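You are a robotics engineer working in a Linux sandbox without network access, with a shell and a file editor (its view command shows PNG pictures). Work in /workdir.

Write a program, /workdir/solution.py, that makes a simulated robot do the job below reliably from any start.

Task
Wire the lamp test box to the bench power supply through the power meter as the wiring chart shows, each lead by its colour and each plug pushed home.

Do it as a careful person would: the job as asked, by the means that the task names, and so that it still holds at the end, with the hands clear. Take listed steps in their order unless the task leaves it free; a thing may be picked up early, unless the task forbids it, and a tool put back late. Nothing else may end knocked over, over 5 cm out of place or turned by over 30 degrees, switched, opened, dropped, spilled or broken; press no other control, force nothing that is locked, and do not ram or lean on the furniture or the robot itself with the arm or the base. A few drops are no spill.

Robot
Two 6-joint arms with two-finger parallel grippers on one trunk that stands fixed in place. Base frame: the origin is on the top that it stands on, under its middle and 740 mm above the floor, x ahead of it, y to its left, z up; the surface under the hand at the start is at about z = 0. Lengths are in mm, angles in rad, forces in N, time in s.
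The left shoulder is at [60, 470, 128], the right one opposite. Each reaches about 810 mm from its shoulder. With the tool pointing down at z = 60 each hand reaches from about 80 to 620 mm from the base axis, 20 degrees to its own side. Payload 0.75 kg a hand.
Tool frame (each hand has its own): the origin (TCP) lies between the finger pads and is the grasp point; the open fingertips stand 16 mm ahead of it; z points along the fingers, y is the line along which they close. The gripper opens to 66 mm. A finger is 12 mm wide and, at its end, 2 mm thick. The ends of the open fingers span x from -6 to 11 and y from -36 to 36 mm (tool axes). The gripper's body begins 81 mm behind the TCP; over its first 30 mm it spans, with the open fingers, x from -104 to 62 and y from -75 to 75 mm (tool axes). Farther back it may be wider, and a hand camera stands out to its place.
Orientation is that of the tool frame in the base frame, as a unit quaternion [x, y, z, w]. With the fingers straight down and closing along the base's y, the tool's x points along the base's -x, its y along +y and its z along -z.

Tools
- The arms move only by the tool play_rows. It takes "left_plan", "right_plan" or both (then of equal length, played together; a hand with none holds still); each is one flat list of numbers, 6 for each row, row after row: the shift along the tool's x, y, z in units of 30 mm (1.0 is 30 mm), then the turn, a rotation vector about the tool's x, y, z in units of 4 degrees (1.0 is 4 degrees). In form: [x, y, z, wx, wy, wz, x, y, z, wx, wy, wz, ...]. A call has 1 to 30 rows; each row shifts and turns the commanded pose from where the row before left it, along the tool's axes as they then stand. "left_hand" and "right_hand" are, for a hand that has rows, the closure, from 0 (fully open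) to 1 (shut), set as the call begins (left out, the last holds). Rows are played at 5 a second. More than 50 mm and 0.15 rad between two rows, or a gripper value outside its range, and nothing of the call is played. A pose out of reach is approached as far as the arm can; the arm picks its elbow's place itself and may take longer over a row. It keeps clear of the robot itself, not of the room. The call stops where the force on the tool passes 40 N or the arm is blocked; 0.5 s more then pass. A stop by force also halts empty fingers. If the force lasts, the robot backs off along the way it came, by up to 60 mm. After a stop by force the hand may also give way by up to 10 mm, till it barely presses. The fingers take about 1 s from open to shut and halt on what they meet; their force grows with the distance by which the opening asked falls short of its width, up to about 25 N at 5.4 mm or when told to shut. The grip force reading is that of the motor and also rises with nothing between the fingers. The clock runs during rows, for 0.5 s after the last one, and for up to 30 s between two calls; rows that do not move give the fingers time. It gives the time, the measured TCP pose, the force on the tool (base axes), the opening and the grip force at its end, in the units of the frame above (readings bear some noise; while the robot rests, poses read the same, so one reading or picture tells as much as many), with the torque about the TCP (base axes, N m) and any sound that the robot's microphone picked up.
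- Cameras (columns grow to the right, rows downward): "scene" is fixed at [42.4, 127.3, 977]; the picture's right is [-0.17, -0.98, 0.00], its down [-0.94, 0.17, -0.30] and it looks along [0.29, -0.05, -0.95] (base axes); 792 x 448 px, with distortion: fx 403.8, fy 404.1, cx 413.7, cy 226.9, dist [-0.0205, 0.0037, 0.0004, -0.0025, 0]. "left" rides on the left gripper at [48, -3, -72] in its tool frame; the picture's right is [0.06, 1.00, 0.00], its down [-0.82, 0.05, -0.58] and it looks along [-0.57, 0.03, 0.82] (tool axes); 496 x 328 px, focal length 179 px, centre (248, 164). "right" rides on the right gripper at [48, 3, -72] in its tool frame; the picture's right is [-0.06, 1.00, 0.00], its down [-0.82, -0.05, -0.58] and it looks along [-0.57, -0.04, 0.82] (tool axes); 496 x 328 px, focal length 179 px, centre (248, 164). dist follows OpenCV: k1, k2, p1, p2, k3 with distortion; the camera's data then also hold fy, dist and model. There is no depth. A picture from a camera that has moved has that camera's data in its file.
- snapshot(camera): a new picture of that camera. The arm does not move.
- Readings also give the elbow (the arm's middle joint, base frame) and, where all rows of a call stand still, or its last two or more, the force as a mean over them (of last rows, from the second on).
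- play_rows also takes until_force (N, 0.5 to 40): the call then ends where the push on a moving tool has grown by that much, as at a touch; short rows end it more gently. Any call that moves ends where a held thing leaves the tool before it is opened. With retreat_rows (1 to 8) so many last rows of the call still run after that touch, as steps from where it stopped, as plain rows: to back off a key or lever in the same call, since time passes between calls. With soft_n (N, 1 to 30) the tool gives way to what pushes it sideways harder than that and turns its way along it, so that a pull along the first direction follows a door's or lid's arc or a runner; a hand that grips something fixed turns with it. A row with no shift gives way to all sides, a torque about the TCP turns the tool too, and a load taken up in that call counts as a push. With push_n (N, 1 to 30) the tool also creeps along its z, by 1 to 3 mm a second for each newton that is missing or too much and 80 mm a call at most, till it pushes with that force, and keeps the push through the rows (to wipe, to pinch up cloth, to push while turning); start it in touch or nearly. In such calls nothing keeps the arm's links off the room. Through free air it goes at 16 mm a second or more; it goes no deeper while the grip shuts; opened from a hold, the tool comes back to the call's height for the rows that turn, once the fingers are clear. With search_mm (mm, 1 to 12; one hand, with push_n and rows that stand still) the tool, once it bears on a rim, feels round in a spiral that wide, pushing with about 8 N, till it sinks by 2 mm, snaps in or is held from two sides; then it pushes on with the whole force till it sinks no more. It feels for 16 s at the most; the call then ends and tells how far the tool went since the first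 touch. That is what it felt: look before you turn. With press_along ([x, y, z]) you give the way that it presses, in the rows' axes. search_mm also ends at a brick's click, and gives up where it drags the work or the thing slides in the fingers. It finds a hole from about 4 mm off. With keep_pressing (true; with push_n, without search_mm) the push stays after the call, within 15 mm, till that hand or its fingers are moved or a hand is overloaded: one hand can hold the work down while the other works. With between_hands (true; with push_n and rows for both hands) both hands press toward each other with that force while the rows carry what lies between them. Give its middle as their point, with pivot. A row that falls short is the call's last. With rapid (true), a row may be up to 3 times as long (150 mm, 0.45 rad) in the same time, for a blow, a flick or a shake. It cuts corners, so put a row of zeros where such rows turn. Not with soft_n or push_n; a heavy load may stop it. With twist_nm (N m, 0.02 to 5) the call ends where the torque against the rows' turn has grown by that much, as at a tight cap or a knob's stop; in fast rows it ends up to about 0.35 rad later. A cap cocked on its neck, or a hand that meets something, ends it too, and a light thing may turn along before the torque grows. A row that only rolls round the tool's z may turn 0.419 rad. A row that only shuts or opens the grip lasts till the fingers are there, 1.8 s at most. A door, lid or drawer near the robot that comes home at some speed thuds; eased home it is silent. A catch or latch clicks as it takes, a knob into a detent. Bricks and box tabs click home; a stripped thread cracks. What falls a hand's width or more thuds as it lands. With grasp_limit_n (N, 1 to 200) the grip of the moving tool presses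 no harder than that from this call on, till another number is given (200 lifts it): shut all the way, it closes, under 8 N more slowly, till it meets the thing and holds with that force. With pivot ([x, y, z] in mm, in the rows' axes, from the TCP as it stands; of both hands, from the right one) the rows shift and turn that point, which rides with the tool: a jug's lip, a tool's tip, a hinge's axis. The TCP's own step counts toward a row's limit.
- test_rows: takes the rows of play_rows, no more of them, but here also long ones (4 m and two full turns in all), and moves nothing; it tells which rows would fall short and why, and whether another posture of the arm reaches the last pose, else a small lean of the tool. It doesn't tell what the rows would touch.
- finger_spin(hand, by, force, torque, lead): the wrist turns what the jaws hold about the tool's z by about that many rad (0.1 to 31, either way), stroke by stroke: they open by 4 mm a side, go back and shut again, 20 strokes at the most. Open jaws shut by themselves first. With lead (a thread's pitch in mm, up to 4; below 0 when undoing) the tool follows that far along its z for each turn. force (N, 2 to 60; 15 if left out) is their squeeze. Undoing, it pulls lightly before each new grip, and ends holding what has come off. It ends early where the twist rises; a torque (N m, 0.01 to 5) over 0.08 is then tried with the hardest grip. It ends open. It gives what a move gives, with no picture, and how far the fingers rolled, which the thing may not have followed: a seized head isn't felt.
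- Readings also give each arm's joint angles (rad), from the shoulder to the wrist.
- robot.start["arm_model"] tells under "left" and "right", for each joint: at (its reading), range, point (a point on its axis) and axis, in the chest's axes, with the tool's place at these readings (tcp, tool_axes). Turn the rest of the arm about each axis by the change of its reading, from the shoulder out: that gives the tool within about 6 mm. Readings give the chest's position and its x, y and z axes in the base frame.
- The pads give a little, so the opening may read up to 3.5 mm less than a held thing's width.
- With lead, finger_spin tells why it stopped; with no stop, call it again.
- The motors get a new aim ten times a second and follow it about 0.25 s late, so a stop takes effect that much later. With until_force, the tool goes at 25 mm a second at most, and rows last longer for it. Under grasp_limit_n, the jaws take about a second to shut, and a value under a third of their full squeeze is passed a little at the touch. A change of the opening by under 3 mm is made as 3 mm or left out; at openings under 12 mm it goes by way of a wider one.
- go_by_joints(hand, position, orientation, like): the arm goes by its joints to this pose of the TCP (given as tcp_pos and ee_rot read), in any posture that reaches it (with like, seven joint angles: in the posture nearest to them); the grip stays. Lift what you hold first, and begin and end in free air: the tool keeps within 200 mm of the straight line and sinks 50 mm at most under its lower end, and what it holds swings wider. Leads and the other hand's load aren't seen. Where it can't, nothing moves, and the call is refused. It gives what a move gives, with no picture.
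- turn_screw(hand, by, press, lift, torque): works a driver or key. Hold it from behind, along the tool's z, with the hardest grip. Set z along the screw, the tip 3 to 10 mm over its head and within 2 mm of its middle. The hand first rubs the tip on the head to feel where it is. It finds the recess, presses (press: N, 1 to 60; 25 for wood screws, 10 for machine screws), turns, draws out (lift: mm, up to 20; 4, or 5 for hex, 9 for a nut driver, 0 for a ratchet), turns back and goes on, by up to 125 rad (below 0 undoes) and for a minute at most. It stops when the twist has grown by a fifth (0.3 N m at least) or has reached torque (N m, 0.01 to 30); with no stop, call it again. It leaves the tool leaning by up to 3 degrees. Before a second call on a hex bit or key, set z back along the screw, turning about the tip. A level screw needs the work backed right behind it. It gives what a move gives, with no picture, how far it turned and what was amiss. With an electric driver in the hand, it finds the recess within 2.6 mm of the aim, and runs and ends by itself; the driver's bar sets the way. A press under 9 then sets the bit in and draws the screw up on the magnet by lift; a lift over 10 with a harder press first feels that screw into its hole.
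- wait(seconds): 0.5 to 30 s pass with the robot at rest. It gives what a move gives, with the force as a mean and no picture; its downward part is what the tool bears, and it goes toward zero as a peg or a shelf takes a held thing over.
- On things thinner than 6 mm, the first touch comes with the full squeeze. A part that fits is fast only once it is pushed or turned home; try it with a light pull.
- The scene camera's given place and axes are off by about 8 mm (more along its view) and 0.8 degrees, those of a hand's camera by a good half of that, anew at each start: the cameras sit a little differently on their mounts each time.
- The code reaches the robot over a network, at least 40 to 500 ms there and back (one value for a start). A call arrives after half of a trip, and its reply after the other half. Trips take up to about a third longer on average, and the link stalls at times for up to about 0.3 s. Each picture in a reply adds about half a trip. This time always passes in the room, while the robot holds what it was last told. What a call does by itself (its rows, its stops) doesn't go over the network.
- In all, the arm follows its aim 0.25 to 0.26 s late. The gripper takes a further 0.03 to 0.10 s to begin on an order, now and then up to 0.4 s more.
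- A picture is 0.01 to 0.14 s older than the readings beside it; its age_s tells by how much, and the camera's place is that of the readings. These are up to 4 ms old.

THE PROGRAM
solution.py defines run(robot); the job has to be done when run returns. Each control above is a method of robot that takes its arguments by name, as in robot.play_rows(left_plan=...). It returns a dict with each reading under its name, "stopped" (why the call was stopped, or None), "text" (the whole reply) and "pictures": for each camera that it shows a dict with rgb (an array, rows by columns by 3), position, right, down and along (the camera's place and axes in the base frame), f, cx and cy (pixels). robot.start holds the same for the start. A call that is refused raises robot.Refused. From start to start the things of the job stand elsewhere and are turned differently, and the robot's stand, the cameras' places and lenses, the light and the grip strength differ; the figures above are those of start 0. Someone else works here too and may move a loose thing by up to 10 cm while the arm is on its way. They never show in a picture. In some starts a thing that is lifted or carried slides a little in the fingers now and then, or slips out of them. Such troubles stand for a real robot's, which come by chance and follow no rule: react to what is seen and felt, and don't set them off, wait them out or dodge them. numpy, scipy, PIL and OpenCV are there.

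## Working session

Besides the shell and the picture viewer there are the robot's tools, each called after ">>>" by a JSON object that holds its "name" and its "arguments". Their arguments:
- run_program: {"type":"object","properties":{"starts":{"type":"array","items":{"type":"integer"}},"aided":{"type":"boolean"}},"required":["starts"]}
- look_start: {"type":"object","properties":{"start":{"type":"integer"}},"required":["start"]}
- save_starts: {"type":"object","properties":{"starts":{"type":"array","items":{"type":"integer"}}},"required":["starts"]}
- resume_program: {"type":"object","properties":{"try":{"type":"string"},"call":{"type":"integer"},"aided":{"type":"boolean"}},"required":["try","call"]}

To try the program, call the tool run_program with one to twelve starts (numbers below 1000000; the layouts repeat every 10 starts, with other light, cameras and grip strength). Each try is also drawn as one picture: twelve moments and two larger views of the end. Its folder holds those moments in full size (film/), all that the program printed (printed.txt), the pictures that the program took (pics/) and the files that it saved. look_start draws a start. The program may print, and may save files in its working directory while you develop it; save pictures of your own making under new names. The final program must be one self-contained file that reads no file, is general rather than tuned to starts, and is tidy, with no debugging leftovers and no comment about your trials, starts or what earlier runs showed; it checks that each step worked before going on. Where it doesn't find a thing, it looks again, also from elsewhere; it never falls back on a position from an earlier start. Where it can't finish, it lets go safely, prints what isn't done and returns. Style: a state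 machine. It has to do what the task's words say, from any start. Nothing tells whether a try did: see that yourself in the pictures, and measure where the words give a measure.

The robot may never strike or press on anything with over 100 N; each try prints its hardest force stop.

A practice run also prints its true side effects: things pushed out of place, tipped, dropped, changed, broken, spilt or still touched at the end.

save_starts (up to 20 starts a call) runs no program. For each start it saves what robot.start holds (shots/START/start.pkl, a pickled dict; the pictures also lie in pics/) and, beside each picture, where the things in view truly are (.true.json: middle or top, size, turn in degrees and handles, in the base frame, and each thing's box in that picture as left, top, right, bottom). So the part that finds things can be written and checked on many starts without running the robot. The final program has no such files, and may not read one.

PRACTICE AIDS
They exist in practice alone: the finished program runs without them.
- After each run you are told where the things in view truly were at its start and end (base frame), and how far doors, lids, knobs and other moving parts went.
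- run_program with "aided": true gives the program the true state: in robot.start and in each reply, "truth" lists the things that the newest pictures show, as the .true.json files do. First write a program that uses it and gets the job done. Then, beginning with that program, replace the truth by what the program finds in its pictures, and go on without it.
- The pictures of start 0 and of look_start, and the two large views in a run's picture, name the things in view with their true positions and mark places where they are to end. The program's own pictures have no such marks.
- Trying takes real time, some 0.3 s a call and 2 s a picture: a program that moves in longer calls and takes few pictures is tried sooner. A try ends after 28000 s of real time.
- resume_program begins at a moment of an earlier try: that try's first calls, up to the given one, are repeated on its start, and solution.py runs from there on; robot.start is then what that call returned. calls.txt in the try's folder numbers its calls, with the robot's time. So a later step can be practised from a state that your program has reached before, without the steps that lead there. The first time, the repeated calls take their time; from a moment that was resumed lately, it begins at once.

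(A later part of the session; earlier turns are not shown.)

View /workdir/tmp/a.png

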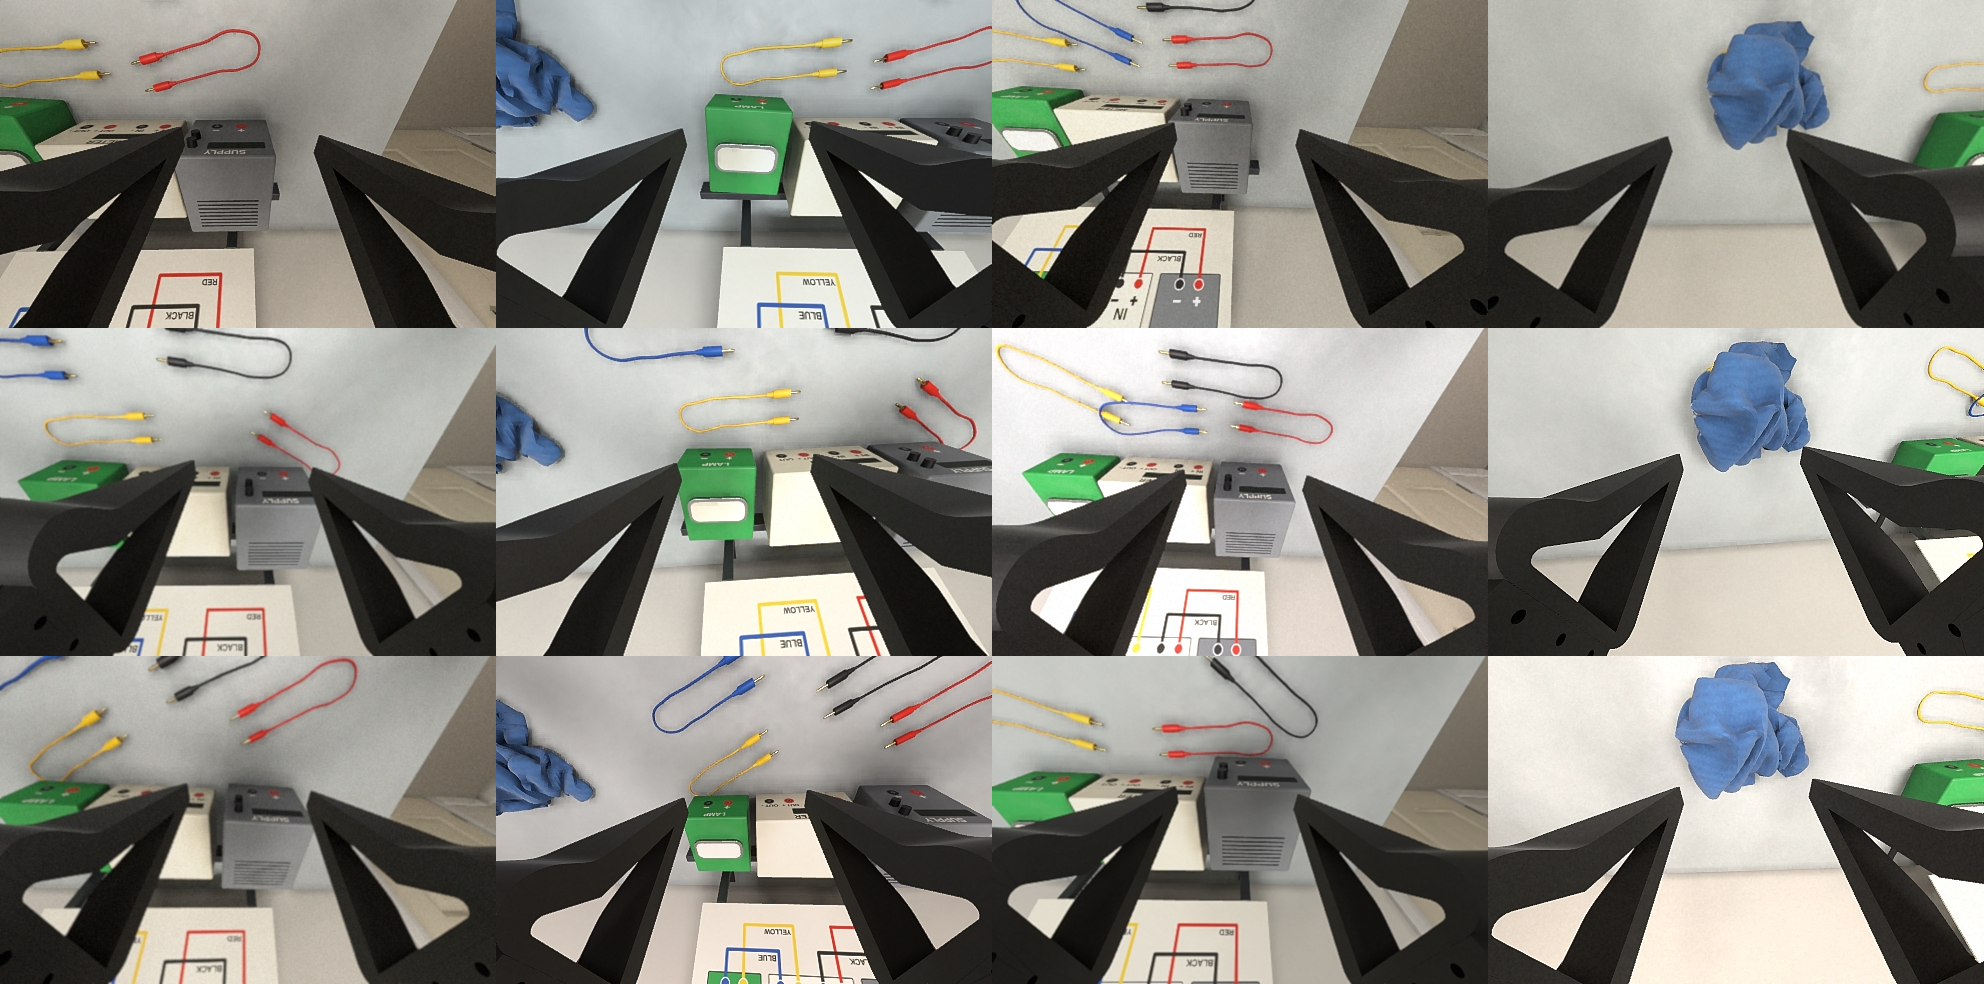

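```bash
cd /workdir; cat > solution.py <<'EOF'
import os, time, pickle, sys
import numpy as np
from scipy.spatial.transform import Rotation as Rot

def tool_R(heading, tilt, flip=False):
    h, t = np.radians(heading), np.radians(tilt)
    d = np.array([np.cos(h), np.sin(h), 0]); Z = np.array([0, 0, 1.])
    z = -np.cos(t)*Z + np.sin(t)*d
    y = np.cross(Z, d)
    if flip: y = -y
    return np.column_stack([np.cross(y, z), y, z])

def rows(p0, R0, p1, R1, step=40., turn=0.13):
    rv = Rot.from_matrix(R0.T@R1).as_rotvec()
    n = int(max(1, np.ceil(np.linalg.norm(p1-p0)/step), np.ceil(np.linalg.norm(rv)/turn)))
    out = []; R = R0
    for i in range(n):
        out += list(R.T@(p1-p0)/n/30) + list(np.degrees(rv/n)/4)
        R = R@Rot.from_rotvec(rv/n).as_matrix()
    return [float(v) for v in out]

def pose(r, h):
    return np.array(r[h+'_tcp_pos']), Rot.from_quat(r[h+'_ee_rot']).as_matrix()

def run(robot):
    print(os.getcwd(), sys.version, os.cpu_count(), [m for m in dir(robot) if not m.startswith('__')])
    r = robot.start
    print(r.keys())
    cmd = {h: pose(r, h) for h in ('left', 'right')}
    def go(h, p, R, **kw):
        nonlocal r
        t0 = time.time()
        p = np.array(p, float)
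        r = robot.play_rows(**{h+'_plan': rows(*cmd[h], p, R)}, **kw)
        cmd[h] = (p, R)
        pm, Rm = pose(r, h)
        print('go', h, p, 'err', (pm-p).round(1), np.degrees(Rot.from_matrix(Rm@R.T).as_rotvec()).round(2), 'F', r[h+'_force'], 't', r['t'], 'real', round(time.time()-t0, 2), list(r.get('pictures', {})), r['stopped'])
    go('left', [300, 270, 200], tool_R(0, 10))
    print(r['text']); print(r.keys())
    go('left', [300, 270, 200], tool_R(0, 10))
    go('left', [300, 270, 200], tool_R(0, 10))
    go('left', [300, 270, 100], tool_R(0, 20))
    go('left', [350, 270, 70], tool_R(0, 30))
    go('left', [351, 270, 70], tool_R(0, 30))
    go('left', [352, 270, 70], tool_R(0, 30))
    go('left', [353, 270, 70], tool_R(0, 30))
    go('left', [353, 271, 70], tool_R(0, 30))
    go('left', [353, 272, 70], tool_R(0, 30))
    go('left', [353, 273, 70], tool_R(0, 30))
    go('left', [353, 273, 71], tool_R(0, 30))
    go('left', [353, 273, 72], tool_R(0, 30))
    go('left', [353, 273, 73], tool_R(0, 30))
    go('left', [370, 270, 60], tool_R(0, 45))
    t0 = time.time(); s = robot.snapshot(camera='left'); print(time.time()-t0, s['text'], s.keys())
    go('left', [370, 140, 60], tool_R(0, 45))
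    go('left', [370, 60, 60], tool_R(0, 45))
    go('left', [340, 140, 60], tool_R(0, 30), left_hand=0.82)
    go('left', [300, 250, 200], tool_R(0, 10), left_hand=0.)
    go('right', [280, -70, 150], tool_R(0, 20))
    go('right', [335, -70, 60], tool_R(0, 45))
    print(r['text'])
    t0 = time.time(); s = robot.wait(seconds=0.5); print(time.time()-t0, s['text'], s.keys())
    t0 = time.time(); s = robot.test_rows(right_plan=[0,0,10,0,0,0]); print(time.time()-t0, s['text'], s.keys())
    print(r.get('truth'))
EOF
```

```text
(no output)
```

>>> {"name": "run_program", "arguments": {"starts": [0], "aided": true}}

```text
start 0: the program ran to its end; ended at 28 s after 24 calls; force stops 0; side effects: none; picture: runs/002_start0/film.png
truly, at the start (base frame, mm): red test lead middle [312.0, 253.0, 3.0]; red banana plug middle [315.0, 150.0, 6.0], turned 12.0 degrees; red banana plug middle [354.0, 159.0, 6.0], turned -165.0 degrees; black test lead middle [213.0, 285.0, 3.0]; black banana plug middle [201.0, 183.0, 6.0], turned -9.0 degrees; black banana plug middle [240.0, 186.0, 6.0], turned 2.0 degrees; yellow test lead middle [326.0, -42.0, 3.0]; yellow banana plug middle [297.0, 57.0, 6.0], turned 2.0 degrees; yellow banana plug middle [337.0, 60.0, 6.0], turned 4.0 degrees; blue test lead middle [194.0, -83.0, 3.0]; blue banana plug middle [189.0, 20.0, 6.0], turned 177.0 degrees; blue banana plug middle [229.0, 14.0, 6.0], turned 179.0 degrees; lamp test box middle [446.0, -70.0, 48.0], turned -93.0 degrees; bench power supply middle [479.0, 270.0, 66.0], turned -90.0 degrees; power meter middle [485.0, 100.0, 51.0], turned -90.0 degrees
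truly, at the end (base frame, mm): red test lead middle [312.0, 253.0, 3.0]; red banana plug middle [315.0, 150.0, 6.0], turned 12.0 degrees; red banana plug middle [354.0, 159.0, 6.0], turned -165.0 degrees; black test lead middle [213.0, 285.0, 3.0]; black banana plug middle [201.0, 183.0, 6.0], turned -9.0 degrees; black banana plug middle [240.0, 186.0, 6.0], turned 2.0 degrees; yellow test lead middle [326.0, -42.0, 3.0]; yellow banana plug middle [297.0, 57.0, 6.0], turned 2.0 degrees; yellow banana plug middle [337.0, 60.0, 6.0], turned 4.0 degrees; blue test lead middle [194.0, -83.0, 3.0]; blue banana plug middle [189.0, 20.0, 6.0], turned 177.0 degrees; blue banana plug middle [229.0, 14.0, 6.0], turned 179.0 degrees; lamp test box middle [446.0, -70.0, 48.0], turned -93.0 degrees; bench power supply middle [479.0, 270.0, 66.0], turned -90.0 degrees; power meter middle [485.0, 100.0, 51.0], turned -90.0 degrees; blue workshop t-shirt middle [328.0, -492.0, 44.0], its own corners (two of the hem, then the upper outer ends) [[422.0, -484.0, 4.0], [318.0, -512.0, 2.0], [409.0, -364.0, 12.0], [397.0, -552.0, 1.0]], the middle of its top edge [218.0, -460.0, 4.0], 12% lying open
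 2.0], [310.0, 174.0, 6.0], [348.0, 184.0, 6.0], [315.0, 315.0, 2.0]], 'top_z': 6.0}, {'name': 'red banana plug', 'centre': [315.0, 150.0, 6.0], 'size': [12.0, 12.0, 54.0], 'yaw': 12.0, 'tilt': 90, 'foot_top_z': [0.0, 12.0]}, {'name': 'red banana plug', 'centre': [354.0, 159.0, 6.0], 'size': [12.0, 12.0, 54.0], 'yaw': -165.0, 'tilt': 90, 'foot_top_z': [0.0, 12.0]}, {'name': 'black test lead', 'centre': [213.0, 285.0, 3.0], 'corners': [[191.0, 343.0, 2.0], [199.0, 208.0, 6.0], [239.0, 211.0, 6.0], [221.0, 346.0, 2.0]], 'top_z': 6.0}, {'name': 'black banana plug', 'centre': [201.0, 183.0, 6.0], 'size': [12.0, 12.0, 54.0], 'yaw': -9.0, 'tilt': 90, 'foot_top_z': [0.0, 12.0]}, {'name': 'black banana plug', 'centre': [240.0, 186.0, 6.0], 'size': [12.0, 12.0, 54.0], 'yaw': 2.0, 'tilt': 90, 'foot_top_z': [0.0, 12.0]}, {'name': 'yellow test lead', 'centre': [326.0, -42.0, 3.0], 'corners': [[299.0, 32.0, 6.0], [317.0, -106.0, 2.0], [349.0, -100.0, 2.0], [339.0, 36.0, 6.0]], 'top_z': 6.0}, {'name': 'yellow banana plug', 'centre': [297.0, 57.0, 6.0], 'size': [12.0, 12.0, 54.0], 'yaw': 2.0, 'tilt': 90, 'foot_top_z': [0.0, 12.0]}, {'name': 'yellow banana plug', 'centre': [337.0, 60.0, 6.0], 'size': [12.0, 12.0, 54.0], 'yaw': 4.0, 'tilt': 90, 'foot_top_z': [0.0, 12.0]}, {'name': 'blue test lead', 'centre': [194.0, -83.0, 3.0], 'corners': [[169.0, -138.0, 2.0], [198.0, -144.0, 2.0], [225.0, -10.0, 6.0], [185.0, -4.0, 6.0]], 'top_z': 6.0}, {'name': 'blue banana plug', 'centre': [189.0, 20.0, 6.0], 'size': [12.0, 12.0, 54.0], 'yaw': 177.0, 'tilt': 90, 'foot_top_z': [0.0, 12.0]}, {'name': 'blue banana plug', 'centre': [229.0, 14.0, 6.0], 'size': [12.0, 12.0, 54.0], 'yaw': 179.0, 'tilt': 90, 'foot_top_z': [0.0, 12.0]}, {'name': 'lamp test box', 'centre': [446.0, -70.0, 48.0], 'size': [120.0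, 150.0, 95.0], 'yaw': -93.0, 'tilt': 0, 'foot_top_z': [0.0, 95.0]}, {'name': 'bench power supply', 'centre': [479.0, 270.0, 66.0], 'size': [130.0, 161.0, 132.0], 'yaw': -90.0, 'tilt': 0, 'foot_top_z': [0.0, 132.0]}, {'name': 'power meter', 'centre': [485.0, 100.0, 51.0], 'size': [180.0, 150.0, 102.0], 'yaw': -90.0, 'tilt': 0, 'foot_top_z': [0.0, 102.0]}, {'name': 'blue workshop t-shirt', 'centre': [328.0, -492.0, 44.0], 'corners': [[244.0, -391.0, 2.0], [265.0, -568.0, 61.0], [419.0, -564.0, 3.0], [393.0, -345.0, 7.0]], 'top_z': 144.0, 'own_corners': [[422.0, -484.0, 4.0], [318.0, -512.0, 2.0], [409.0, -364.0, 12.0], [397.0, -552.0, 1.0]], 'lies_open': 0.12, 'neck': [218.0, -460.0, 4.0]}]
```

```bash
cd /workdir; ls -R runs/002_start0 | head -120; cut -c1-400 runs/002_start0/printed.txt; cat runs/002_start0/calls.txt | cut -c1-200
```

```text
runs/002_start0:
calls.txt
film
film.png
pics
printed.txt
solution.py

runs/002_start0/film:
00_0s.png
01_6s.png
02_6s.png
03_11s.png
04_11s.png
05_17s.png
06_17s.png
07_23s.png
08_23s.png
09_28s.png
10_28s.png
11_28s.png

runs/002_start0/pics:
000_left.json
000_left.png
000_right.json
000_right.png
000_scene.json
000_scene.png
019_left.json
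019_left.png
/workdir/runs/002_start0 3.13.15 (main, Aug  5 2026, 12:25:43) [GCC 15.3.0] 2 ['Refused', '_answer', '_n', 'start']
dict_keys(['stopped', 'text', 't', 'left_tcp_pos', 'left_ee_rot', 'left_force', 'left_moment', 'left_width', 'left_gripper_force', 'left_joint angles', 'left_elbow', 'right_tcp_pos', 'right_ee_rot', 'right_force', 'right_moment', 'right_width', 'right_gripper_force', 'right_joint angles', 'right_elbow', 'chest position', 'chest axes', 'truth', 'pictures', 'arm_model'])
go left [300. 270. 200.] err [ 2.  -1.9  1.4] [ 0.03  0.36 -0.34] F [4.5, -3.0, 1.8] t 1.1 real 0.94 [] None
t: 1.1
left_tcp_pos: [302.0, 268.1, 201.4]
left_ee_rot: [0.003, 0.996, 0.0, 0.084]
left_force: [4.5, -3.0, 1.8]
left_moment: [0.0, 0.0, -0.08]
left_width: 65.9
left_gripper_force: 0.1
left_joint angles: [0.768, -0.222, 0.0, 1.911, -0.119, 1.332, 0.782]
left_elbow: [54.0, 476.2, 434.0]
right_tcp_pos: [345.9, -63.6, 253.7]
right_ee_rot: [-0.006, 1.0, -0.008, -0.007]
right_force: [2.8, 3.8, 3.5]
right_moment: [-0.03, -0.02, 0.02]
right_width: 65.9
right_gripper_force: 0.1
right_joint angles: [0.956, 0.634, 0.0, 0.529, 0.003, 1.998, 0.944]
right_elbow: [190.0, -286.1, 334.9]
left joints allow a turn about the tool's z of: [3.84, -2.269]
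chest position: [-0.0, 0.1, 128.1]
chest axes: [[1.0, 0.0, 0.0], [0.0, 1.0, 0.0], [0.0, 0.0, 1.0]]
dict_keys(['stopped', 'text', 't', 'left_tcp_pos', 'left_ee_rot', 'left_force', 'left_moment', 'left_width', 'left_gripper_force', 'left_joint angles', 'left_elbow', 'right_tcp_pos', 'right_ee_rot', 'right_force', 'right_moment', 'right_width', 'right_gripper_force', 'right_joint angles', 'right_elbow', "left joints allow a turn about the tool's z of", 'chest position', 'chest axes', 'truth', 'pic
go left [300. 270. 200.] err [ 2.2 -0.8  0.3] [ 0.12  0.13 -0.1 ] F [4.7, -4.1, 2.9] t 2.1 real 0.8 [] None
go left [300. 270. 200.] err [ 2.  -0.7  0.2] [ 0.12  0.13 -0.1 ] F [4.1, -2.8, 1.7] t 3.2 real 0.75 [] None
go left [300. 270. 100.] err [ 2.9 -1.   7.2] [-0.27 -0.28  0.19] F [0.5, -0.4, 2.8] t 4.6 real 0.93 [] None
go left [350. 270.  70.] err [ 0.9 -2.4  5.7] [-0.39 -0.38  0.13] F [1.1, -1.1, 2.2] t 5.8 real 0.9 [] None
go left [351. 270.  70.] err [ 0.8 -1.5  4.9] [-0.25 -0.38  0.05] F [-0.1, -0.6, 3.1] t 6.8 real 0.92 [] None
go left [352. 270.  70.] err [-0.2 -1.3  4.5] [-0.22 -0.38 -0.06] F [-1.9, 0.3, 2.2] t 7.9 real 0.7 [] None
go left [353. 270.  70.] err [-0.5 -0.8  3.6] [-0.14 -0.38  0.08] F [-2.0, -0.3, 1.7] t 9.0 real 0.77 [] None
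go left [353. 271.  70.] err [ 0.  -1.3  3.5] [-0.28 -0.38  0.16] F [-1.7, -0.2, 1.6] t 10.0 real 0.73 [] None
go left [353. 272.  70.] err [ 0.7 -1.8  3.6] [-0.28 -0.38  0.16] F [0.1, -2.1, 1.6] t 11.0 real 0.65 [] None
go left [353. 273.  70.] err [ 0.7 -2.7  3.5] [-0.28 -0.38  0.16] F [-0.4, -1.2, 1.0] t 12.0 real 0.98 [] None
go left [353. 273.  71.] err [ 0.6 -2.6  2.4] [-0.28 -0.38  0.16] F [0.1, -2.7, 0.6] t 13.0 real 1.01 [] None
go left [353. 273.  72.] err [ 0.9 -1.7  1. ] [-0.11 -0.27 -0.03] F [0.0, -2.0, -0.2] t 14.1 real 1.02 [] None
go left [353. 273.  73.] err [ 0.5 -1.3 -0.2] [ 0.03 -0.13 -0.11] F [0.7, -0.9, -1.6] t 15.2 real 1.03 [] None
go left [370. 270.  60.] err [ 3.8 -1.6  5.8] [-0.84 -0.43  0.52] F [1.0, -0.8, 2.2] t 16.6 real 1.41 [] None
1.5555145740509033 taken dict_keys(['stopped', 'text', 'taken', 'truth', 'pictures'])
go left [370. 140.  60.] err [-0.3  4.4 -0.5] [ 0.23 -0.28  0.34] F [-2.9, 5.2, 0.7] t 18.7 real 1.33 [] None
go left [370.  60.  60.] err [ 1.9  5.1 -0.9] [ 0.42 -0.28  0.18] F [-2.1, 6.8, 0.6] t 19.9 real 0.69 [] None
go left [340. 140.  60.] err [ 3.  -0.6 -2.1] [ 0.83 -0.49 -0.01] F [2.2, -6.2, -1.9] t 21.4 real 0.98 [] None
go left [300. 250. 200.] err [-0.8  0.3 -6.9] [ 0.93  0.36 -0.15] F [-0.7, -0.1, -3.5] t 23.2 real 1.13 [] None
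go right [280. -70. 150.] err [-1.1  1.4 -3.6] [-0.58  0.42  0.01] F [3.3, 7.9, -0.1] t 25.0 real 1.75 [] None
go right [335. -70.  60.] err [3.  1.7 7.1] [ 0.58  0.08 -0.5 ] F [0.2, 1.5, 2.3] t 26.6 real 0.8 [] None
t: 26.6
left_tcp_pos: [298.6, 249.9, 194.8]
left_ee_rot: [0.003, 0.997, 0.007, 0.083]
left_force: [-0.7, -0.5, -4.0]
left_moment: [-0.04, -0.06, 0.02]
left_width: 65.9
left_gripper_force: 0.0
left_joint angles: [0.826, -0.176, 0.0, 1.888, -0.134, 1.33, 0.843]
left_elbow: [64.0, 466.0, 433.9]
right_tcp_pos: [338.0, -68.3, 67.1]
right_ee_rot: [0.006, 0.924, 0.003, 0.382]
right_force: [0.2, 1.5, 2.3]
right_moment: [-0.07, 0.04, 0.0]
right_width: 65.9
right_gripper_force: 0.0
right_joint angles: [1.243, 0.421, 0.0, 1.749, -0.97, 0.944, 1.845]
right_elbow: [116.9, -303.2, 378.1]
right joints allow a turn about the tool's z of: [1.047, -4.887]
chest position: [-0.0, 0.1, 128.1]
chest axes: [[1.0, 0.0, 0.0], [0.0, 1.0, 0.0], [0.0, 0.0, 1.0]]
0.9368751049041748 t: 28.0
left_tcp_pos: [298.5, 250.3, 195.3]
left_ee_rot: [0.003, 0.997, 0.007, 0.083]
left_force: [-0.2, -0.9, -3.0]
left_mean force: [0.15, -1.07, -2.28]
left_moment: [-0.03, -0.02, 0.03]
left_width: 65.9
left_gripper_force: 0.1
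left_joint angles: [0.824, -0.176, 0.0, 1.887, -0.134, 1.33, 0.843]
left_elbow: [64.0, 466.0, 433.9]
right_tcp_pos: [338.0, -68.6, 65.4]
right_ee_rot: [0.003, 0.923, 0.004, 0.385]
right_force: [0.7, 1.4, 1.1]
right_mean force: [1.2, 1.8, 1.93]
right_moment: [-0.07, 0.02, -0.04]
right_width: 65.9
right_gripper_force: 0.0
right_joint angles: [1.243, 0.421, 0.0, 1.759, -0.986, 0.935, 1.857]
right_elbow: [117.1, -302.1, 377.2]
chest position: [-0.0, 0.1, 128.1]
chest axes: [[1.0, 0.0, 0.0], [0.0, 1.0, 0.0], [0.0, 0.0, 1.0]] dict_keys(['stopped', 'text', 't', 'left_tcp_pos', 'left_ee_rot', 'left_force', 'left_mean force', 'left_moment', 'left_width', 'left_gripper_force', 'left_joint angles', 'left_elbow', 'right_tcp_pos', 'right_ee_rot', 'right_force', 'right_mean force', 'right_moment', 'right_width', 'right_gripper_force', 'right_joint angles', 'right_
0.30570483207702637 every row is in reach dict_keys(['stopped', 'text', 'every row is in reach', 'truth', 'pictures'])
[{'name': 'red test lead', 'centre': [312.0, 253.0, 3.0], 'corners': [[285.0, 309.0, 2.0], [310.0, 174.0, 6.0], [348.0, 184.0, 6.0], [315.0, 315.0, 2.0]], 'top_z': 6.0}, {'name': 'red banana plug', 'centre': [315.0, 150.0, 6.0], 'size': [12.0, 12.0, 54.0], 'yaw': 12.0, 'tilt': 90, 'foot_top_z': [0.0, 12.0]}, {'name': 'red banana plug', 'centre': [354.0, 159.0, 6.0], 'size': [12.0, 12.0, 54.0], 'ya
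1 1.1 s play_rows
2 2.1 s play_rows
3 3.2 s play_rows
4 4.6 s play_rows
5 5.8 s play_rows
6 6.8 s play_rows
7 7.9 s play_rows
8 9.0 s play_rows
9 10.0 s play_rows
10 11.0 s play_rows
11 12.0 s play_rows
12 13.0 s play_rows
13 14.1 s play_rows
14 15.2 s play_rows
15 16.6 s play_rows
16 16.9 s snapshot
17 18.7 s play_rows
18 19.9 s play_rows
19 21.4 s play_rows
20 23.2 s play_rows
21 25.0 s play_rows
22 26.6 s play_rows
23 28.0 s wait
24 28.3 s test_rows
```

View /workdir/runs/002_start0/film.png

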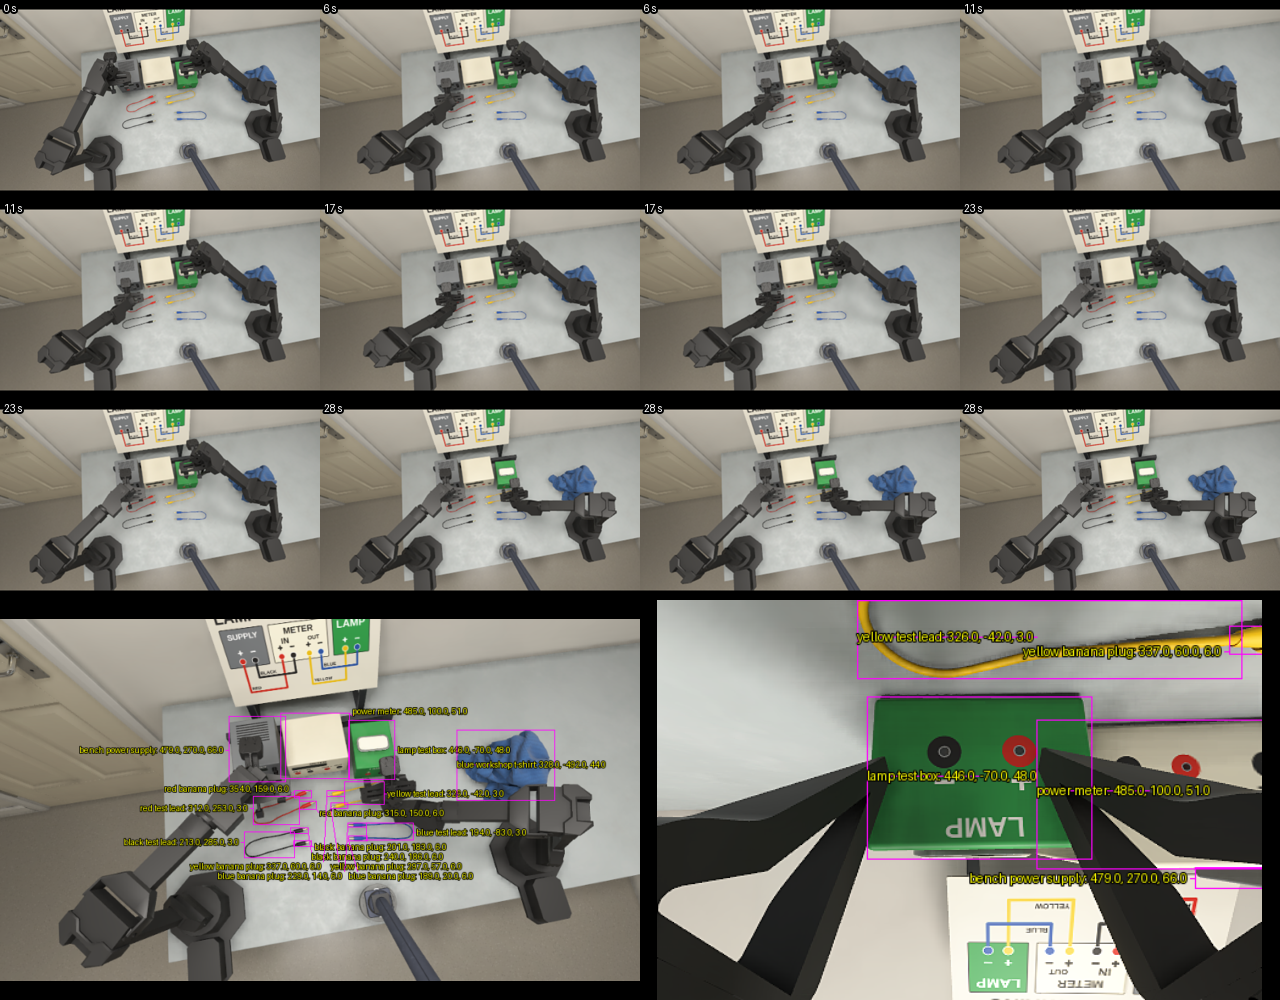

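```bash
cd /workdir; cat > devlib.py <<'EOF'
import os, time, pickle, sys
import numpy as np, cv2
from scipy.spatial.transform import Rotation as Rot
np.set_printoptions(suppress=True, linewidth=200)
Z = np.array([0, 0, 1.])
def tool_R(heading, tilt, flip=False, lean=0.):
    h, t = np.radians(heading), np.radians(tilt)
    d = np.array([np.cos(h), np.sin(h), 0])
    z = -np.cos(t)*Z + np.sin(t)*d
    y = np.cross(Z, d)
    if flip: y = -y
    return Rot.from_rotvec(d*np.radians(lean)).as_matrix()@np.column_stack([np.cross(y, z), y, z])

def rows(p0, R0, p1, R1, step=40., turn=0.13, n=None):
    rv = Rot.from_matrix(R0.T@R1).as_rotvec()
    n = n or int(max(1, np.ceil(np.linalg.norm(p1-p0)/step), np.ceil(np.linalg.norm(rv)/turn)))
    out = []; R = R0
    for i in range(n):
        out += list(R.T@(p1-p0)/n/30) + list(np.degrees(rv/n)/4)
        R = R@Rot.from_rotvec(rv/n).as_matrix()
    return [float(v) for v in out]

def pose(r, h):
    return np.array(r[h+'_tcp_pos']), Rot.from_quat(r[h+'_ee_rot']).as_matrix()

class Dev:
    def __init__(s, robot):
        s.robot = robot; s.r = robot.start; s.n = 0
        s.cmd = {h: pose(s.r, h) for h in ('left', 'right')}
    def go(s, h, p, R=None, step=40., still=0, v=True, **kw):
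        p = np.array(p, float)
        if R is None: R = s.cmd[h][1]
        pl = rows(*s.cmd[h], p, R, step) + [0.]*6*still
        for i in range(0, len(pl), 180):
            s.r = r = s.robot.play_rows(**{h+'_plan': pl[i:i+180]}, **kw)
        s.cmd[h] = (p, R)
        if v: s.rep(h, 'go')
        return r
    def rep(s, h, tag=''):
        r = s.r; p, R = s.cmd[h]
        pm, Rm = pose(r, h)
        print(tag, h, p.round(1), 'err', (pm-p).round(1), np.degrees(Rot.from_matrix(Rm@R.T).as_rotvec()).round(1), 'F', r[h+'_force'], 'w', r[h+'_width'], r[h+'_gripper_force'], 't', r['t'], r['stopped'], s.extra(r))
    def extra(s, r):
        skip = ('t:', 'chest') + tuple(h+k for h in ('left', 'right') for k in ('_tcp', '_ee', '_force', '_moment', '_width', '_gripper', '_joint', '_elbow', ' joints allow'))
        return [l for l in r['text'].split('\n') if not l.startswith(skip)]
    def snap(s, c, tag=''):
        r = s.robot.snapshot(camera=c)
        s.n += 1
        rec = dict(pic=r['pictures'][c], cam=c, truth=r.get('truth'), r={k: v for k, v in s.r.items() if k not in ('pictures', 'truth')})
        pickle.dump(rec, open(f's{s.n:03d}_{c}_{tag}.pkl', 'wb'))
        cv2.imwrite(f's{s.n:03d}_{c}_{tag}.png', rec['pic']['rgb'][:, :, ::-1])
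        s.truth = r.get('truth')
        return rec
EOF
cat > solution.py <<'EOF'
import sys; sys.path.insert(0, '/workdir')
from devlib import *
def run(robot):
    d = Dev(robot)
    d.go('right', [280, -250, 220], tool_R(0, 10))
    for y, x in ((270, 355), (150, 365), (50, 365), (-70, 330)):
        d.go('left', [x-40, y, 70], tool_R(0, 50), still=2); d.snap('left', 'far')
        d.go('left', [x+15, y, 55], tool_R(0, 55), still=2); d.snap('left', 'near')
        d.go('left', [x-40, y, 70], tool_R(0, 50))
    d.go('left', [300, 200, 150], tool_R(0, 20))
    hd = -78
    u = np.array([np.cos(np.radians(hd)), np.sin(np.radians(hd)), 0])
    c = np.array([315, 150, 6.]) - 4*u
    R = tool_R(hd, 20)
    d.go('left', c - R[:, 2]*11 + [0, 0, 100], R, left_hand=0.55, still=2); d.snap('left', 'above')
    d.go('left', c - R[:, 2]*11 + [0, 0, 50], R, still=2); d.snap('left', 'above')
    d.go('left', c - R[:, 2]*11 + [0, 0, 25], R, still=2); d.snap('left', 'above')
    d.snap('scene')
EOF
cat > mont.py <<'EOF'
import sys, glob, cv2, numpy as np
# mont.py cols scale files...
cols=int(sys.argv[1]); sc=float(sys.argv[2]); fs=sys.argv[3:]
ims=[]
for f in fs:
    im=cv2.imread(f)
    if im.shape[:2]!=(328,496): im=cv2.resize(im,(496,328))
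    im=cv2.resize(im,None,fx=sc,fy=sc,interpolation=cv2.INTER_CUBIC if sc>1 else cv2.INTER_AREA)
    cv2.putText(im,f.split('/')[-1][:-4],(3,im.shape[0]-6),0,0.45,(0,255,255),1)
    ims.append(im)
while len(ims)%cols: ims.append(ims[0]*0)
cv2.imwrite('/workdir/tmp/a.png',np.vstack([np.hstack(ims[i:i+cols]) for i in range(0,len(ims),cols)]))
EOF
```

```text
(no output)
```

>>> {"name": "run_program", "arguments": {"starts": [0], "aided": true}}

```text
start 0: the program ran to its end; ended at 37 s after 29 calls; force stops 0; side effects: none; picture: runs/003_start0/film.png
truly, at the start (base frame, mm): red test lead middle [312.0, 253.0, 3.0]; red banana plug middle [315.0, 150.0, 6.0], turned 12.0 degrees; red banana plug middle [354.0, 159.0, 6.0], turned -165.0 degrees; black test lead middle [213.0, 285.0, 3.0]; black banana plug middle [201.0, 183.0, 6.0], turned -9.0 degrees; black banana plug middle [240.0, 186.0, 6.0], turned 2.0 degrees; yellow test lead middle [326.0, -42.0, 3.0]; yellow banana plug middle [297.0, 57.0, 6.0], turned 2.0 degrees; yellow banana plug middle [337.0, 60.0, 6.0], turned 4.0 degrees; blue test lead middle [194.0, -83.0, 3.0]; blue banana plug middle [189.0, 20.0, 6.0], turned 177.0 degrees; blue banana plug middle [229.0, 14.0, 6.0], turned 179.0 degrees; lamp test box middle [446.0, -70.0, 48.0], turned -93.0 degrees; bench power supply middle [479.0, 270.0, 66.0], turned -90.0 degrees; power meter middle [485.0, 100.0, 51.0], turned -90.0 degrees
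truly, at the end (base frame, mm): red test lead middle [312.0, 253.0, 3.0]; red banana plug middle [315.0, 150.0, 6.0], turned 12.0 degrees; red banana plug middle [354.0, 159.0, 6.0], turned -165.0 degrees; black test lead middle [213.0, 285.0, 3.0]; black banana plug middle [201.0, 183.0, 6.0], turned -9.0 degrees; black banana plug middle [240.0, 186.0, 6.0], turned 2.0 degrees; yellow test lead middle [326.0, -42.0, 3.0]; yellow banana plug middle [297.0, 57.0, 6.0], turned 2.0 degrees; yellow banana plug middle [337.0, 60.0, 6.0], turned 4.0 degrees; blue test lead middle [194.0, -83.0, 3.0]; blue banana plug middle [189.0, 20.0, 6.0], turned 177.0 degrees; blue banana plug middle [229.0, 14.0, 6.0], turned 179.0 degrees; power meter middle [485.0, 100.0, 51.0], turned -90.0 degrees; bench power supply middle [479.0, 270.0, 66.0], turned -90.0 degrees; lamp test box middle [446.0, -70.0, 48.0], turned -93.0 degrees; blue workshop t-shirt middle [328.0, -492.0, 44.0], its own corners (two of the hem, then the upper outer ends) [[422.0, -484.0, 4.0], [318.0, -512.0, 2.0], [409.0, -364.0, 12.0], [397.0, -552.0, 1.0]], the middle of its top edge [218.0, -460.0, 4.0], 12% lying open
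 4.5 None ['left_mean force: [1.13, -1.09, 2.41]', 'right_mean force: [3.11, 4.45, 2.1]']
go left [370. 270.  55.] err [-2.1  2.7  0.7] [ 0.4 -0.  -0.3] F [-3.1, 3.5, 2.2] w 65.9 0.1 t 6.6 None ['left_mean force: [-2.69, 3.41, 1.53]', 'right_mean force: [2.92, 4.73, 1.89]']
go left [315. 270.  70.] err [ 4.5 -0.1  1.7] [-0.  -0.6  0.4] F [3.5, -4.6, -2.3] w 65.9 0.1 t 8.4 None []
go left [325. 150.  70.] err [1.1 4.5 1.2] [ 0.3 -0.2  0.1] F [-0.9, 6.3, 0.3] w 65.9 0.0 t 10.5 None ['left_mean force: [-1.35, 5.22, 0.07]', 'right_mean force: [2.11, 3.8, 1.15]']
go left [380. 150.  55.] err [-0.5  3.3  0.7] [0.5 0.1 0. ] F [-2.3, 5.0, 2.6] w 65.9 0.1 t 12.6 None ['left_mean force: [-2.47, 5.13, 1.92]', 'right_mean force: [1.68, 3.19, 0.82]']
go left [325. 150.  70.] err [ 2.4 -1.2 -1.9] [ 0.5 -0.7 -0.2] F [3.1, -5.9, -3.7] w 65.9 0.1 t 14.4 None []
go left [325.  50.  70.] err [ 0.   3.8 -0.6] [ 0.6 -0.4  0.1] F [-1.3, 7.8, 0.9] w 65.9 0.0 t 16.2 None ['left_mean force: [-1.43, 6.52, 0.77]', 'right_mean force: [1.36, 3.15, 0.77]']
go left [380.  50.  55.] err [-1.6  3.2 -1.4] [ 1.  -0.1 -0.2] F [-3.2, 7.2, 1.9] w 65.9 0.0 t 18.4 None ['left_mean force: [-2.59, 6.81, 1.93]', 'right_mean force: [1.74, 2.69, 1.16]']
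go left [325.  50.  70.] err [ 3.  -1.1 -7.1] [ 0.6 -0.4 -0.2] F [2.5, -7.9, -3.4] w 65.9 0.0 t 20.1 None []
go left [290. -70.  70.] err [ 1.4  2.2 -4. ] [ 0.8 -0.7  0.1] F [-1.6, 12.4, -0.2] w 65.9 0.0 t 22.1 None ['left_mean force: [-1.28, 10.43, 0.56]', 'right_mean force: [1.1, 2.45, 0.63]']
go left [345. -70.  55.] err [ 4.7  3.8 -4.3] [ 1.2 -0.3  0.2] F [-2.1, 10.3, 0.9] w 65.9 0.0 t 24.3 None ['left_mean force: [-2.08, 11.4, 1.41]', 'right_mean force: [1.32, 2.3, 0.28]']
go left [290. -70.  70.] err [  2.7  -1.1 -14.7] [ 1.2 -0.6 -0.4] F [1.7, -12.7, -2.9] w 65.9 0.1 t 26.0 None []
go left [300. 200. 150.] err [ 1.7 -3.5 -1.6] [ 0.5 -0.4 -0. ] F [4.0, -5.9, 1.0] w 65.9 0.0 t 28.5 None []
go left [313.4 157.6 116.3] err [-1.4  3.4 -1.9] [ 0.5 -0.3  0.1] F [-5.9, 4.5, -2.0] w 30.0 0.1 t 31.9 None ['left_mean force: [-4.56, 4.44, -1.5]', 'right_mean force: [0.71, 1.92, 0.37]']
go left [313.4 157.6  66.3] err [ 1.3 -0.1  4.1] [-0.1 -0.8  0.1] F [0.6, -1.4, 3.2] w 30.0 0.0 t 34.0 None ['left_mean force: [0.66, -1.51, 2.57]', 'right_mean force: [1.11, 1.29, 0.09]']
go left [313.4 157.6  41.3] err [ 1.6 -0.4  3.9] [-0.1 -0.7  0.1] F [1.0, -0.5, 2.5] w 30.0 0.0 t 36.1 None ['left_mean force: [0.61, -1.5, 2.67]', 'right_mean force: [0.84, 1.72, -0.1]']
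```

```bash
cd /workdir; python3 mont.py 4 1 runs/003_start0/s0*_left*.png
```

```text
(no output)
```

View /workdir/tmp/a.png

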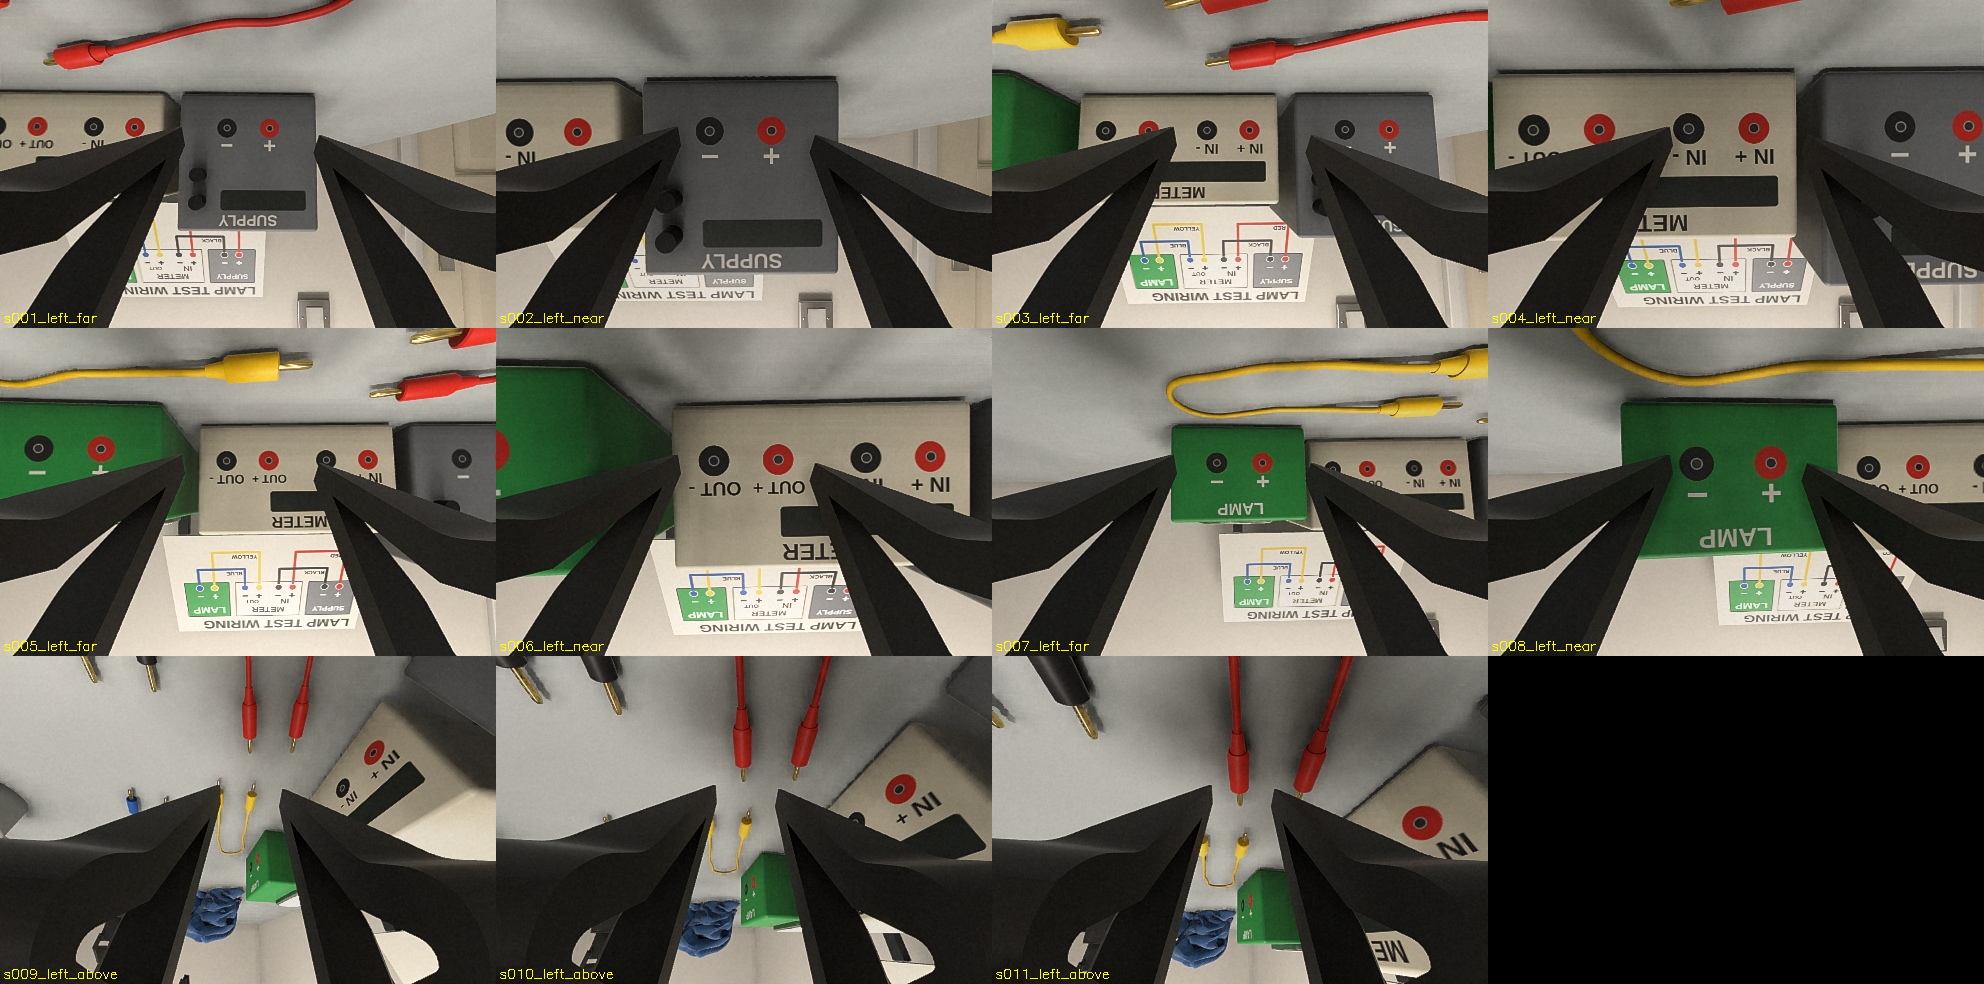

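```bash
cd /workdir; cat > solution.py <<'EOF'
import sys; sys.path.insert(0, '/workdir')
from devlib import *
def run(robot):
    d = Dev(robot)
    R = tool_R(-78, 20)
    d.cmd['left'] = (np.array([313.4, 157.6, 41.3]), R)
    d.cmd['right'] = (np.array([280, -250, 220.]), tool_R(0, 10))
    d.go('left', [313.4, 156, 25], still=2); d.snap('left', 'down')
    for z in (20, 16, 12, 8, 4, 0):
        d.go('left', [313.4, 156, z], still=2)
    d.snap('left', 'down')
    d.go('left', [313.4, 156, 12], still=2)
    d.go('left', [313.4, 156, 12], still=4, left_hand=1.); d.snap('left', 'shut')
    d.go('left', [313.4, 156, 60], still=2); d.snap('left', 'up')
    print([t for t in d.truth if 'red banana' in t['name']])
    d.go('left', [330, 285, 55], tool_R(0, 20), step=25, still=2); d.snap('left', 'front')
    print([t for t in d.truth if 'red banana' in t['name']])
    d.go('left', [355, 285, 45], tool_R(0, 20), step=25, still=2); d.snap('left', 'front')
    print([t for t in d.truth if 'red banana' in t['name']])
    d.go('right', [340, 130, 75], tool_R(80, 45), step=40, still=2); d.snap('right', 'side')
    d.snap('scene')
EOF
```

```text
(no output)
```

>>> {"name": "resume_program", "arguments": {"try": "003_start0", "call": 29, "aided": true}}

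```text
start 0: the program ran to its end; ended at 65 s after 21 calls; force stops 1, the hardest at 46 N; side effects: rig red lead a is still touched; picture: runs/004_start0/film.png
truly, at the start (base frame, mm): red test lead middle [312.0, 253.0, 3.0]; red banana plug middle [315.0, 150.0, 6.0], turned 12.0 degrees; red banana plug middle [354.0, 159.0, 6.0], turned -165.0 degrees; black test lead middle [213.0, 285.0, 3.0]; black banana plug middle [201.0, 183.0, 6.0], turned -9.0 degrees; black banana plug middle [240.0, 186.0, 6.0], turned 2.0 degrees; yellow test lead middle [326.0, -42.0, 3.0]; yellow banana plug middle [297.0, 57.0, 6.0], turned 2.0 degrees; yellow banana plug middle [337.0, 60.0, 6.0], turned 4.0 degrees; blue test lead middle [194.0, -83.0, 3.0]; blue banana plug middle [189.0, 20.0, 6.0], turned 177.0 degrees; blue banana plug middle [229.0, 14.0, 6.0], turned 179.0 degrees; lamp test box middle [446.0, -70.0, 48.0], turned -93.0 degrees; bench power supply middle [479.0, 270.0, 66.0], turned -90.0 degrees; power meter middle [485.0, 100.0, 51.0], turned -90.0 degrees
truly, at the end (base frame, mm): red test lead middle [276.0, 303.0, 14.0]; red banana plug middle [367.0, 288.0, 42.0], turned -82.0 degrees; red banana plug middle [330.0, 216.0, 6.0], turned -152.0 degrees; black test lead middle [212.0, 285.0, 3.0]; black banana plug middle [201.0, 183.0, 6.0], turned -5.0 degrees; black banana plug middle [240.0, 186.0, 6.0], turned 3.0 degrees; yellow test lead middle [326.0, -42.0, 3.0]; yellow banana plug middle [297.0, 57.0, 6.0], turned 2.0 degrees; blue test lead middle [194.0, -83.0, 3.0]; blue banana plug middle [189.0, 20.0, 6.0], turned 177.0 degrees; blue banana plug middle [229.0, 14.0, 6.0], turned 179.0 degrees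; bench power supply middle [479.0, 270.0, 66.0], turned -90.0 degrees; power meter middle [485.0, 100.0, 51.0], turned -90.0 degrees; lamp test box middle [446.0, -70.0, 48.0], turned -93.0 degrees
15.51, 36.77]', 'right_mean force: [0.15, 1.87, 0.81]', 'stops so far: 1, the hardest at 46 N', 'stopped in row 3 (left hand): the force on the tool passed its limit at 46 N (the readings are from after the stop); the commanded pose is now the measured one']
go left [313.4 156.   12. ] err [ 0.4  2.9 12. ] [-0.  -0.2 -0.3] F [-1.4, 1.2, -5.5] w 30.0 0.1 t 49.4 None ['left_mean force: [-0.46, 0.53, -4.22]', 'right_mean force: [0.68, 1.18, 0.39]', 'stops so far: 1, the hardest at 46 N']
go left [313.4 156.   12. ] err [ 1.2  2.1 13.9] [-0.2 -0.5 -0.2] F [1.8, -0.9, -0.3] w 10.5 24.7 t 51.6 None ['left_mean force: [0.78, -1.12, -1.16]', 'right_mean force: [0.97, 0.9, 0.41]', 'stops so far: 1, the hardest at 46 N']
go left [313.4 156.   60. ] err [ 0.6  3.4 11.2] [-0.  -0.3  0.2] F [-0.2, 0.5, -4.9] w 10.5 25.1 t 53.9 None ['left_mean force: [-0.19, 1.0, -4.09]', 'right_mean force: [0.49, 0.59, 0.17]', 'stops so far: 1, the hardest at 46 N']
[{'name': 'red banana plug', 'centre': [317.0, 152.0, 52.0], 'size': [12.0, 12.0, 54.0], 'yaw': 179.0, 'tilt': 90, 'foot_top_z': [46.0, 58.0]}, {'name': 'red banana plug', 'centre': [356.0, 160.0, 6.0], 'size': [12.0, 12.0, 54.0], 'yaw': -166.0, 'tilt': 90, 'foot_top_z': [-2.0, 14.0]}]
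go left [330. 285.  55.] err [ 3.5 -2.5 16.8] [-1.2 -0.7 -0.3] F [4.4, -4.1, -1.8] w 10.1 25.0 t 57.8 None ['left_mean force: [4.45, -4.21, -0.97]', 'right_mean force: [0.32, 0.44, 0.24]', 'stops so far: 1, the hardest at 46 N']
[{'name': 'red banana plug', 'centre': [344.0, 284.0, 53.0], 'size': [12.0, 12.0, 54.0], 'yaw': -82.0, 'tilt': 91, 'foot_top_z': [46.0, 59.0]}, {'name': 'red banana plug', 'centre': [331.0, 212.0, 6.0], 'size': [12.0, 12.0, 54.0], 'yaw': -151.0, 'tilt': 90, 'foot_top_z': [-1.0, 13.0]}]
go left [355. 285.  45.] err [ 0.   1.5 16. ] [-1.2 -0.6  0. ] F [-4.9, 2.6, 0.0] w 10.1 25.1 t 60.0 None ['left_mean force: [-4.81, 2.75, -0.41]', 'right_mean force: [0.33, 0.76, -0.45]', 'stops so far: 1, the hardest at 46 N']
[{'name': 'red banana plug', 'centre': [366.0, 288.0, 42.0], 'size': [12.0, 12.0, 54.0], 'yaw': -85.0, 'tilt': 90, 'foot_top_z': [35.0, 48.0]}, {'name': 'red banana plug', 'centre': [330.0, 216.0, 6.0], 'size': [12.0, 12.0, 54.0], 'yaw': -152.0, 'tilt': 90, 'foot_top_z': [-1.0, 13.0]}]
go right [340. 130.  75.] err [ 0.9 -3.  -1.3] [-0.6  0.5 -0.4] F [-5.2, -8.9, 0.7] w 65.9 0.0 t 64.2 None ['left_mean force: [-4.24, 2.63, 0.01]', 'right_mean force: [-4.89, -7.35, 0.7]', 'stops so far: 1, the hardest at 46 N']
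```

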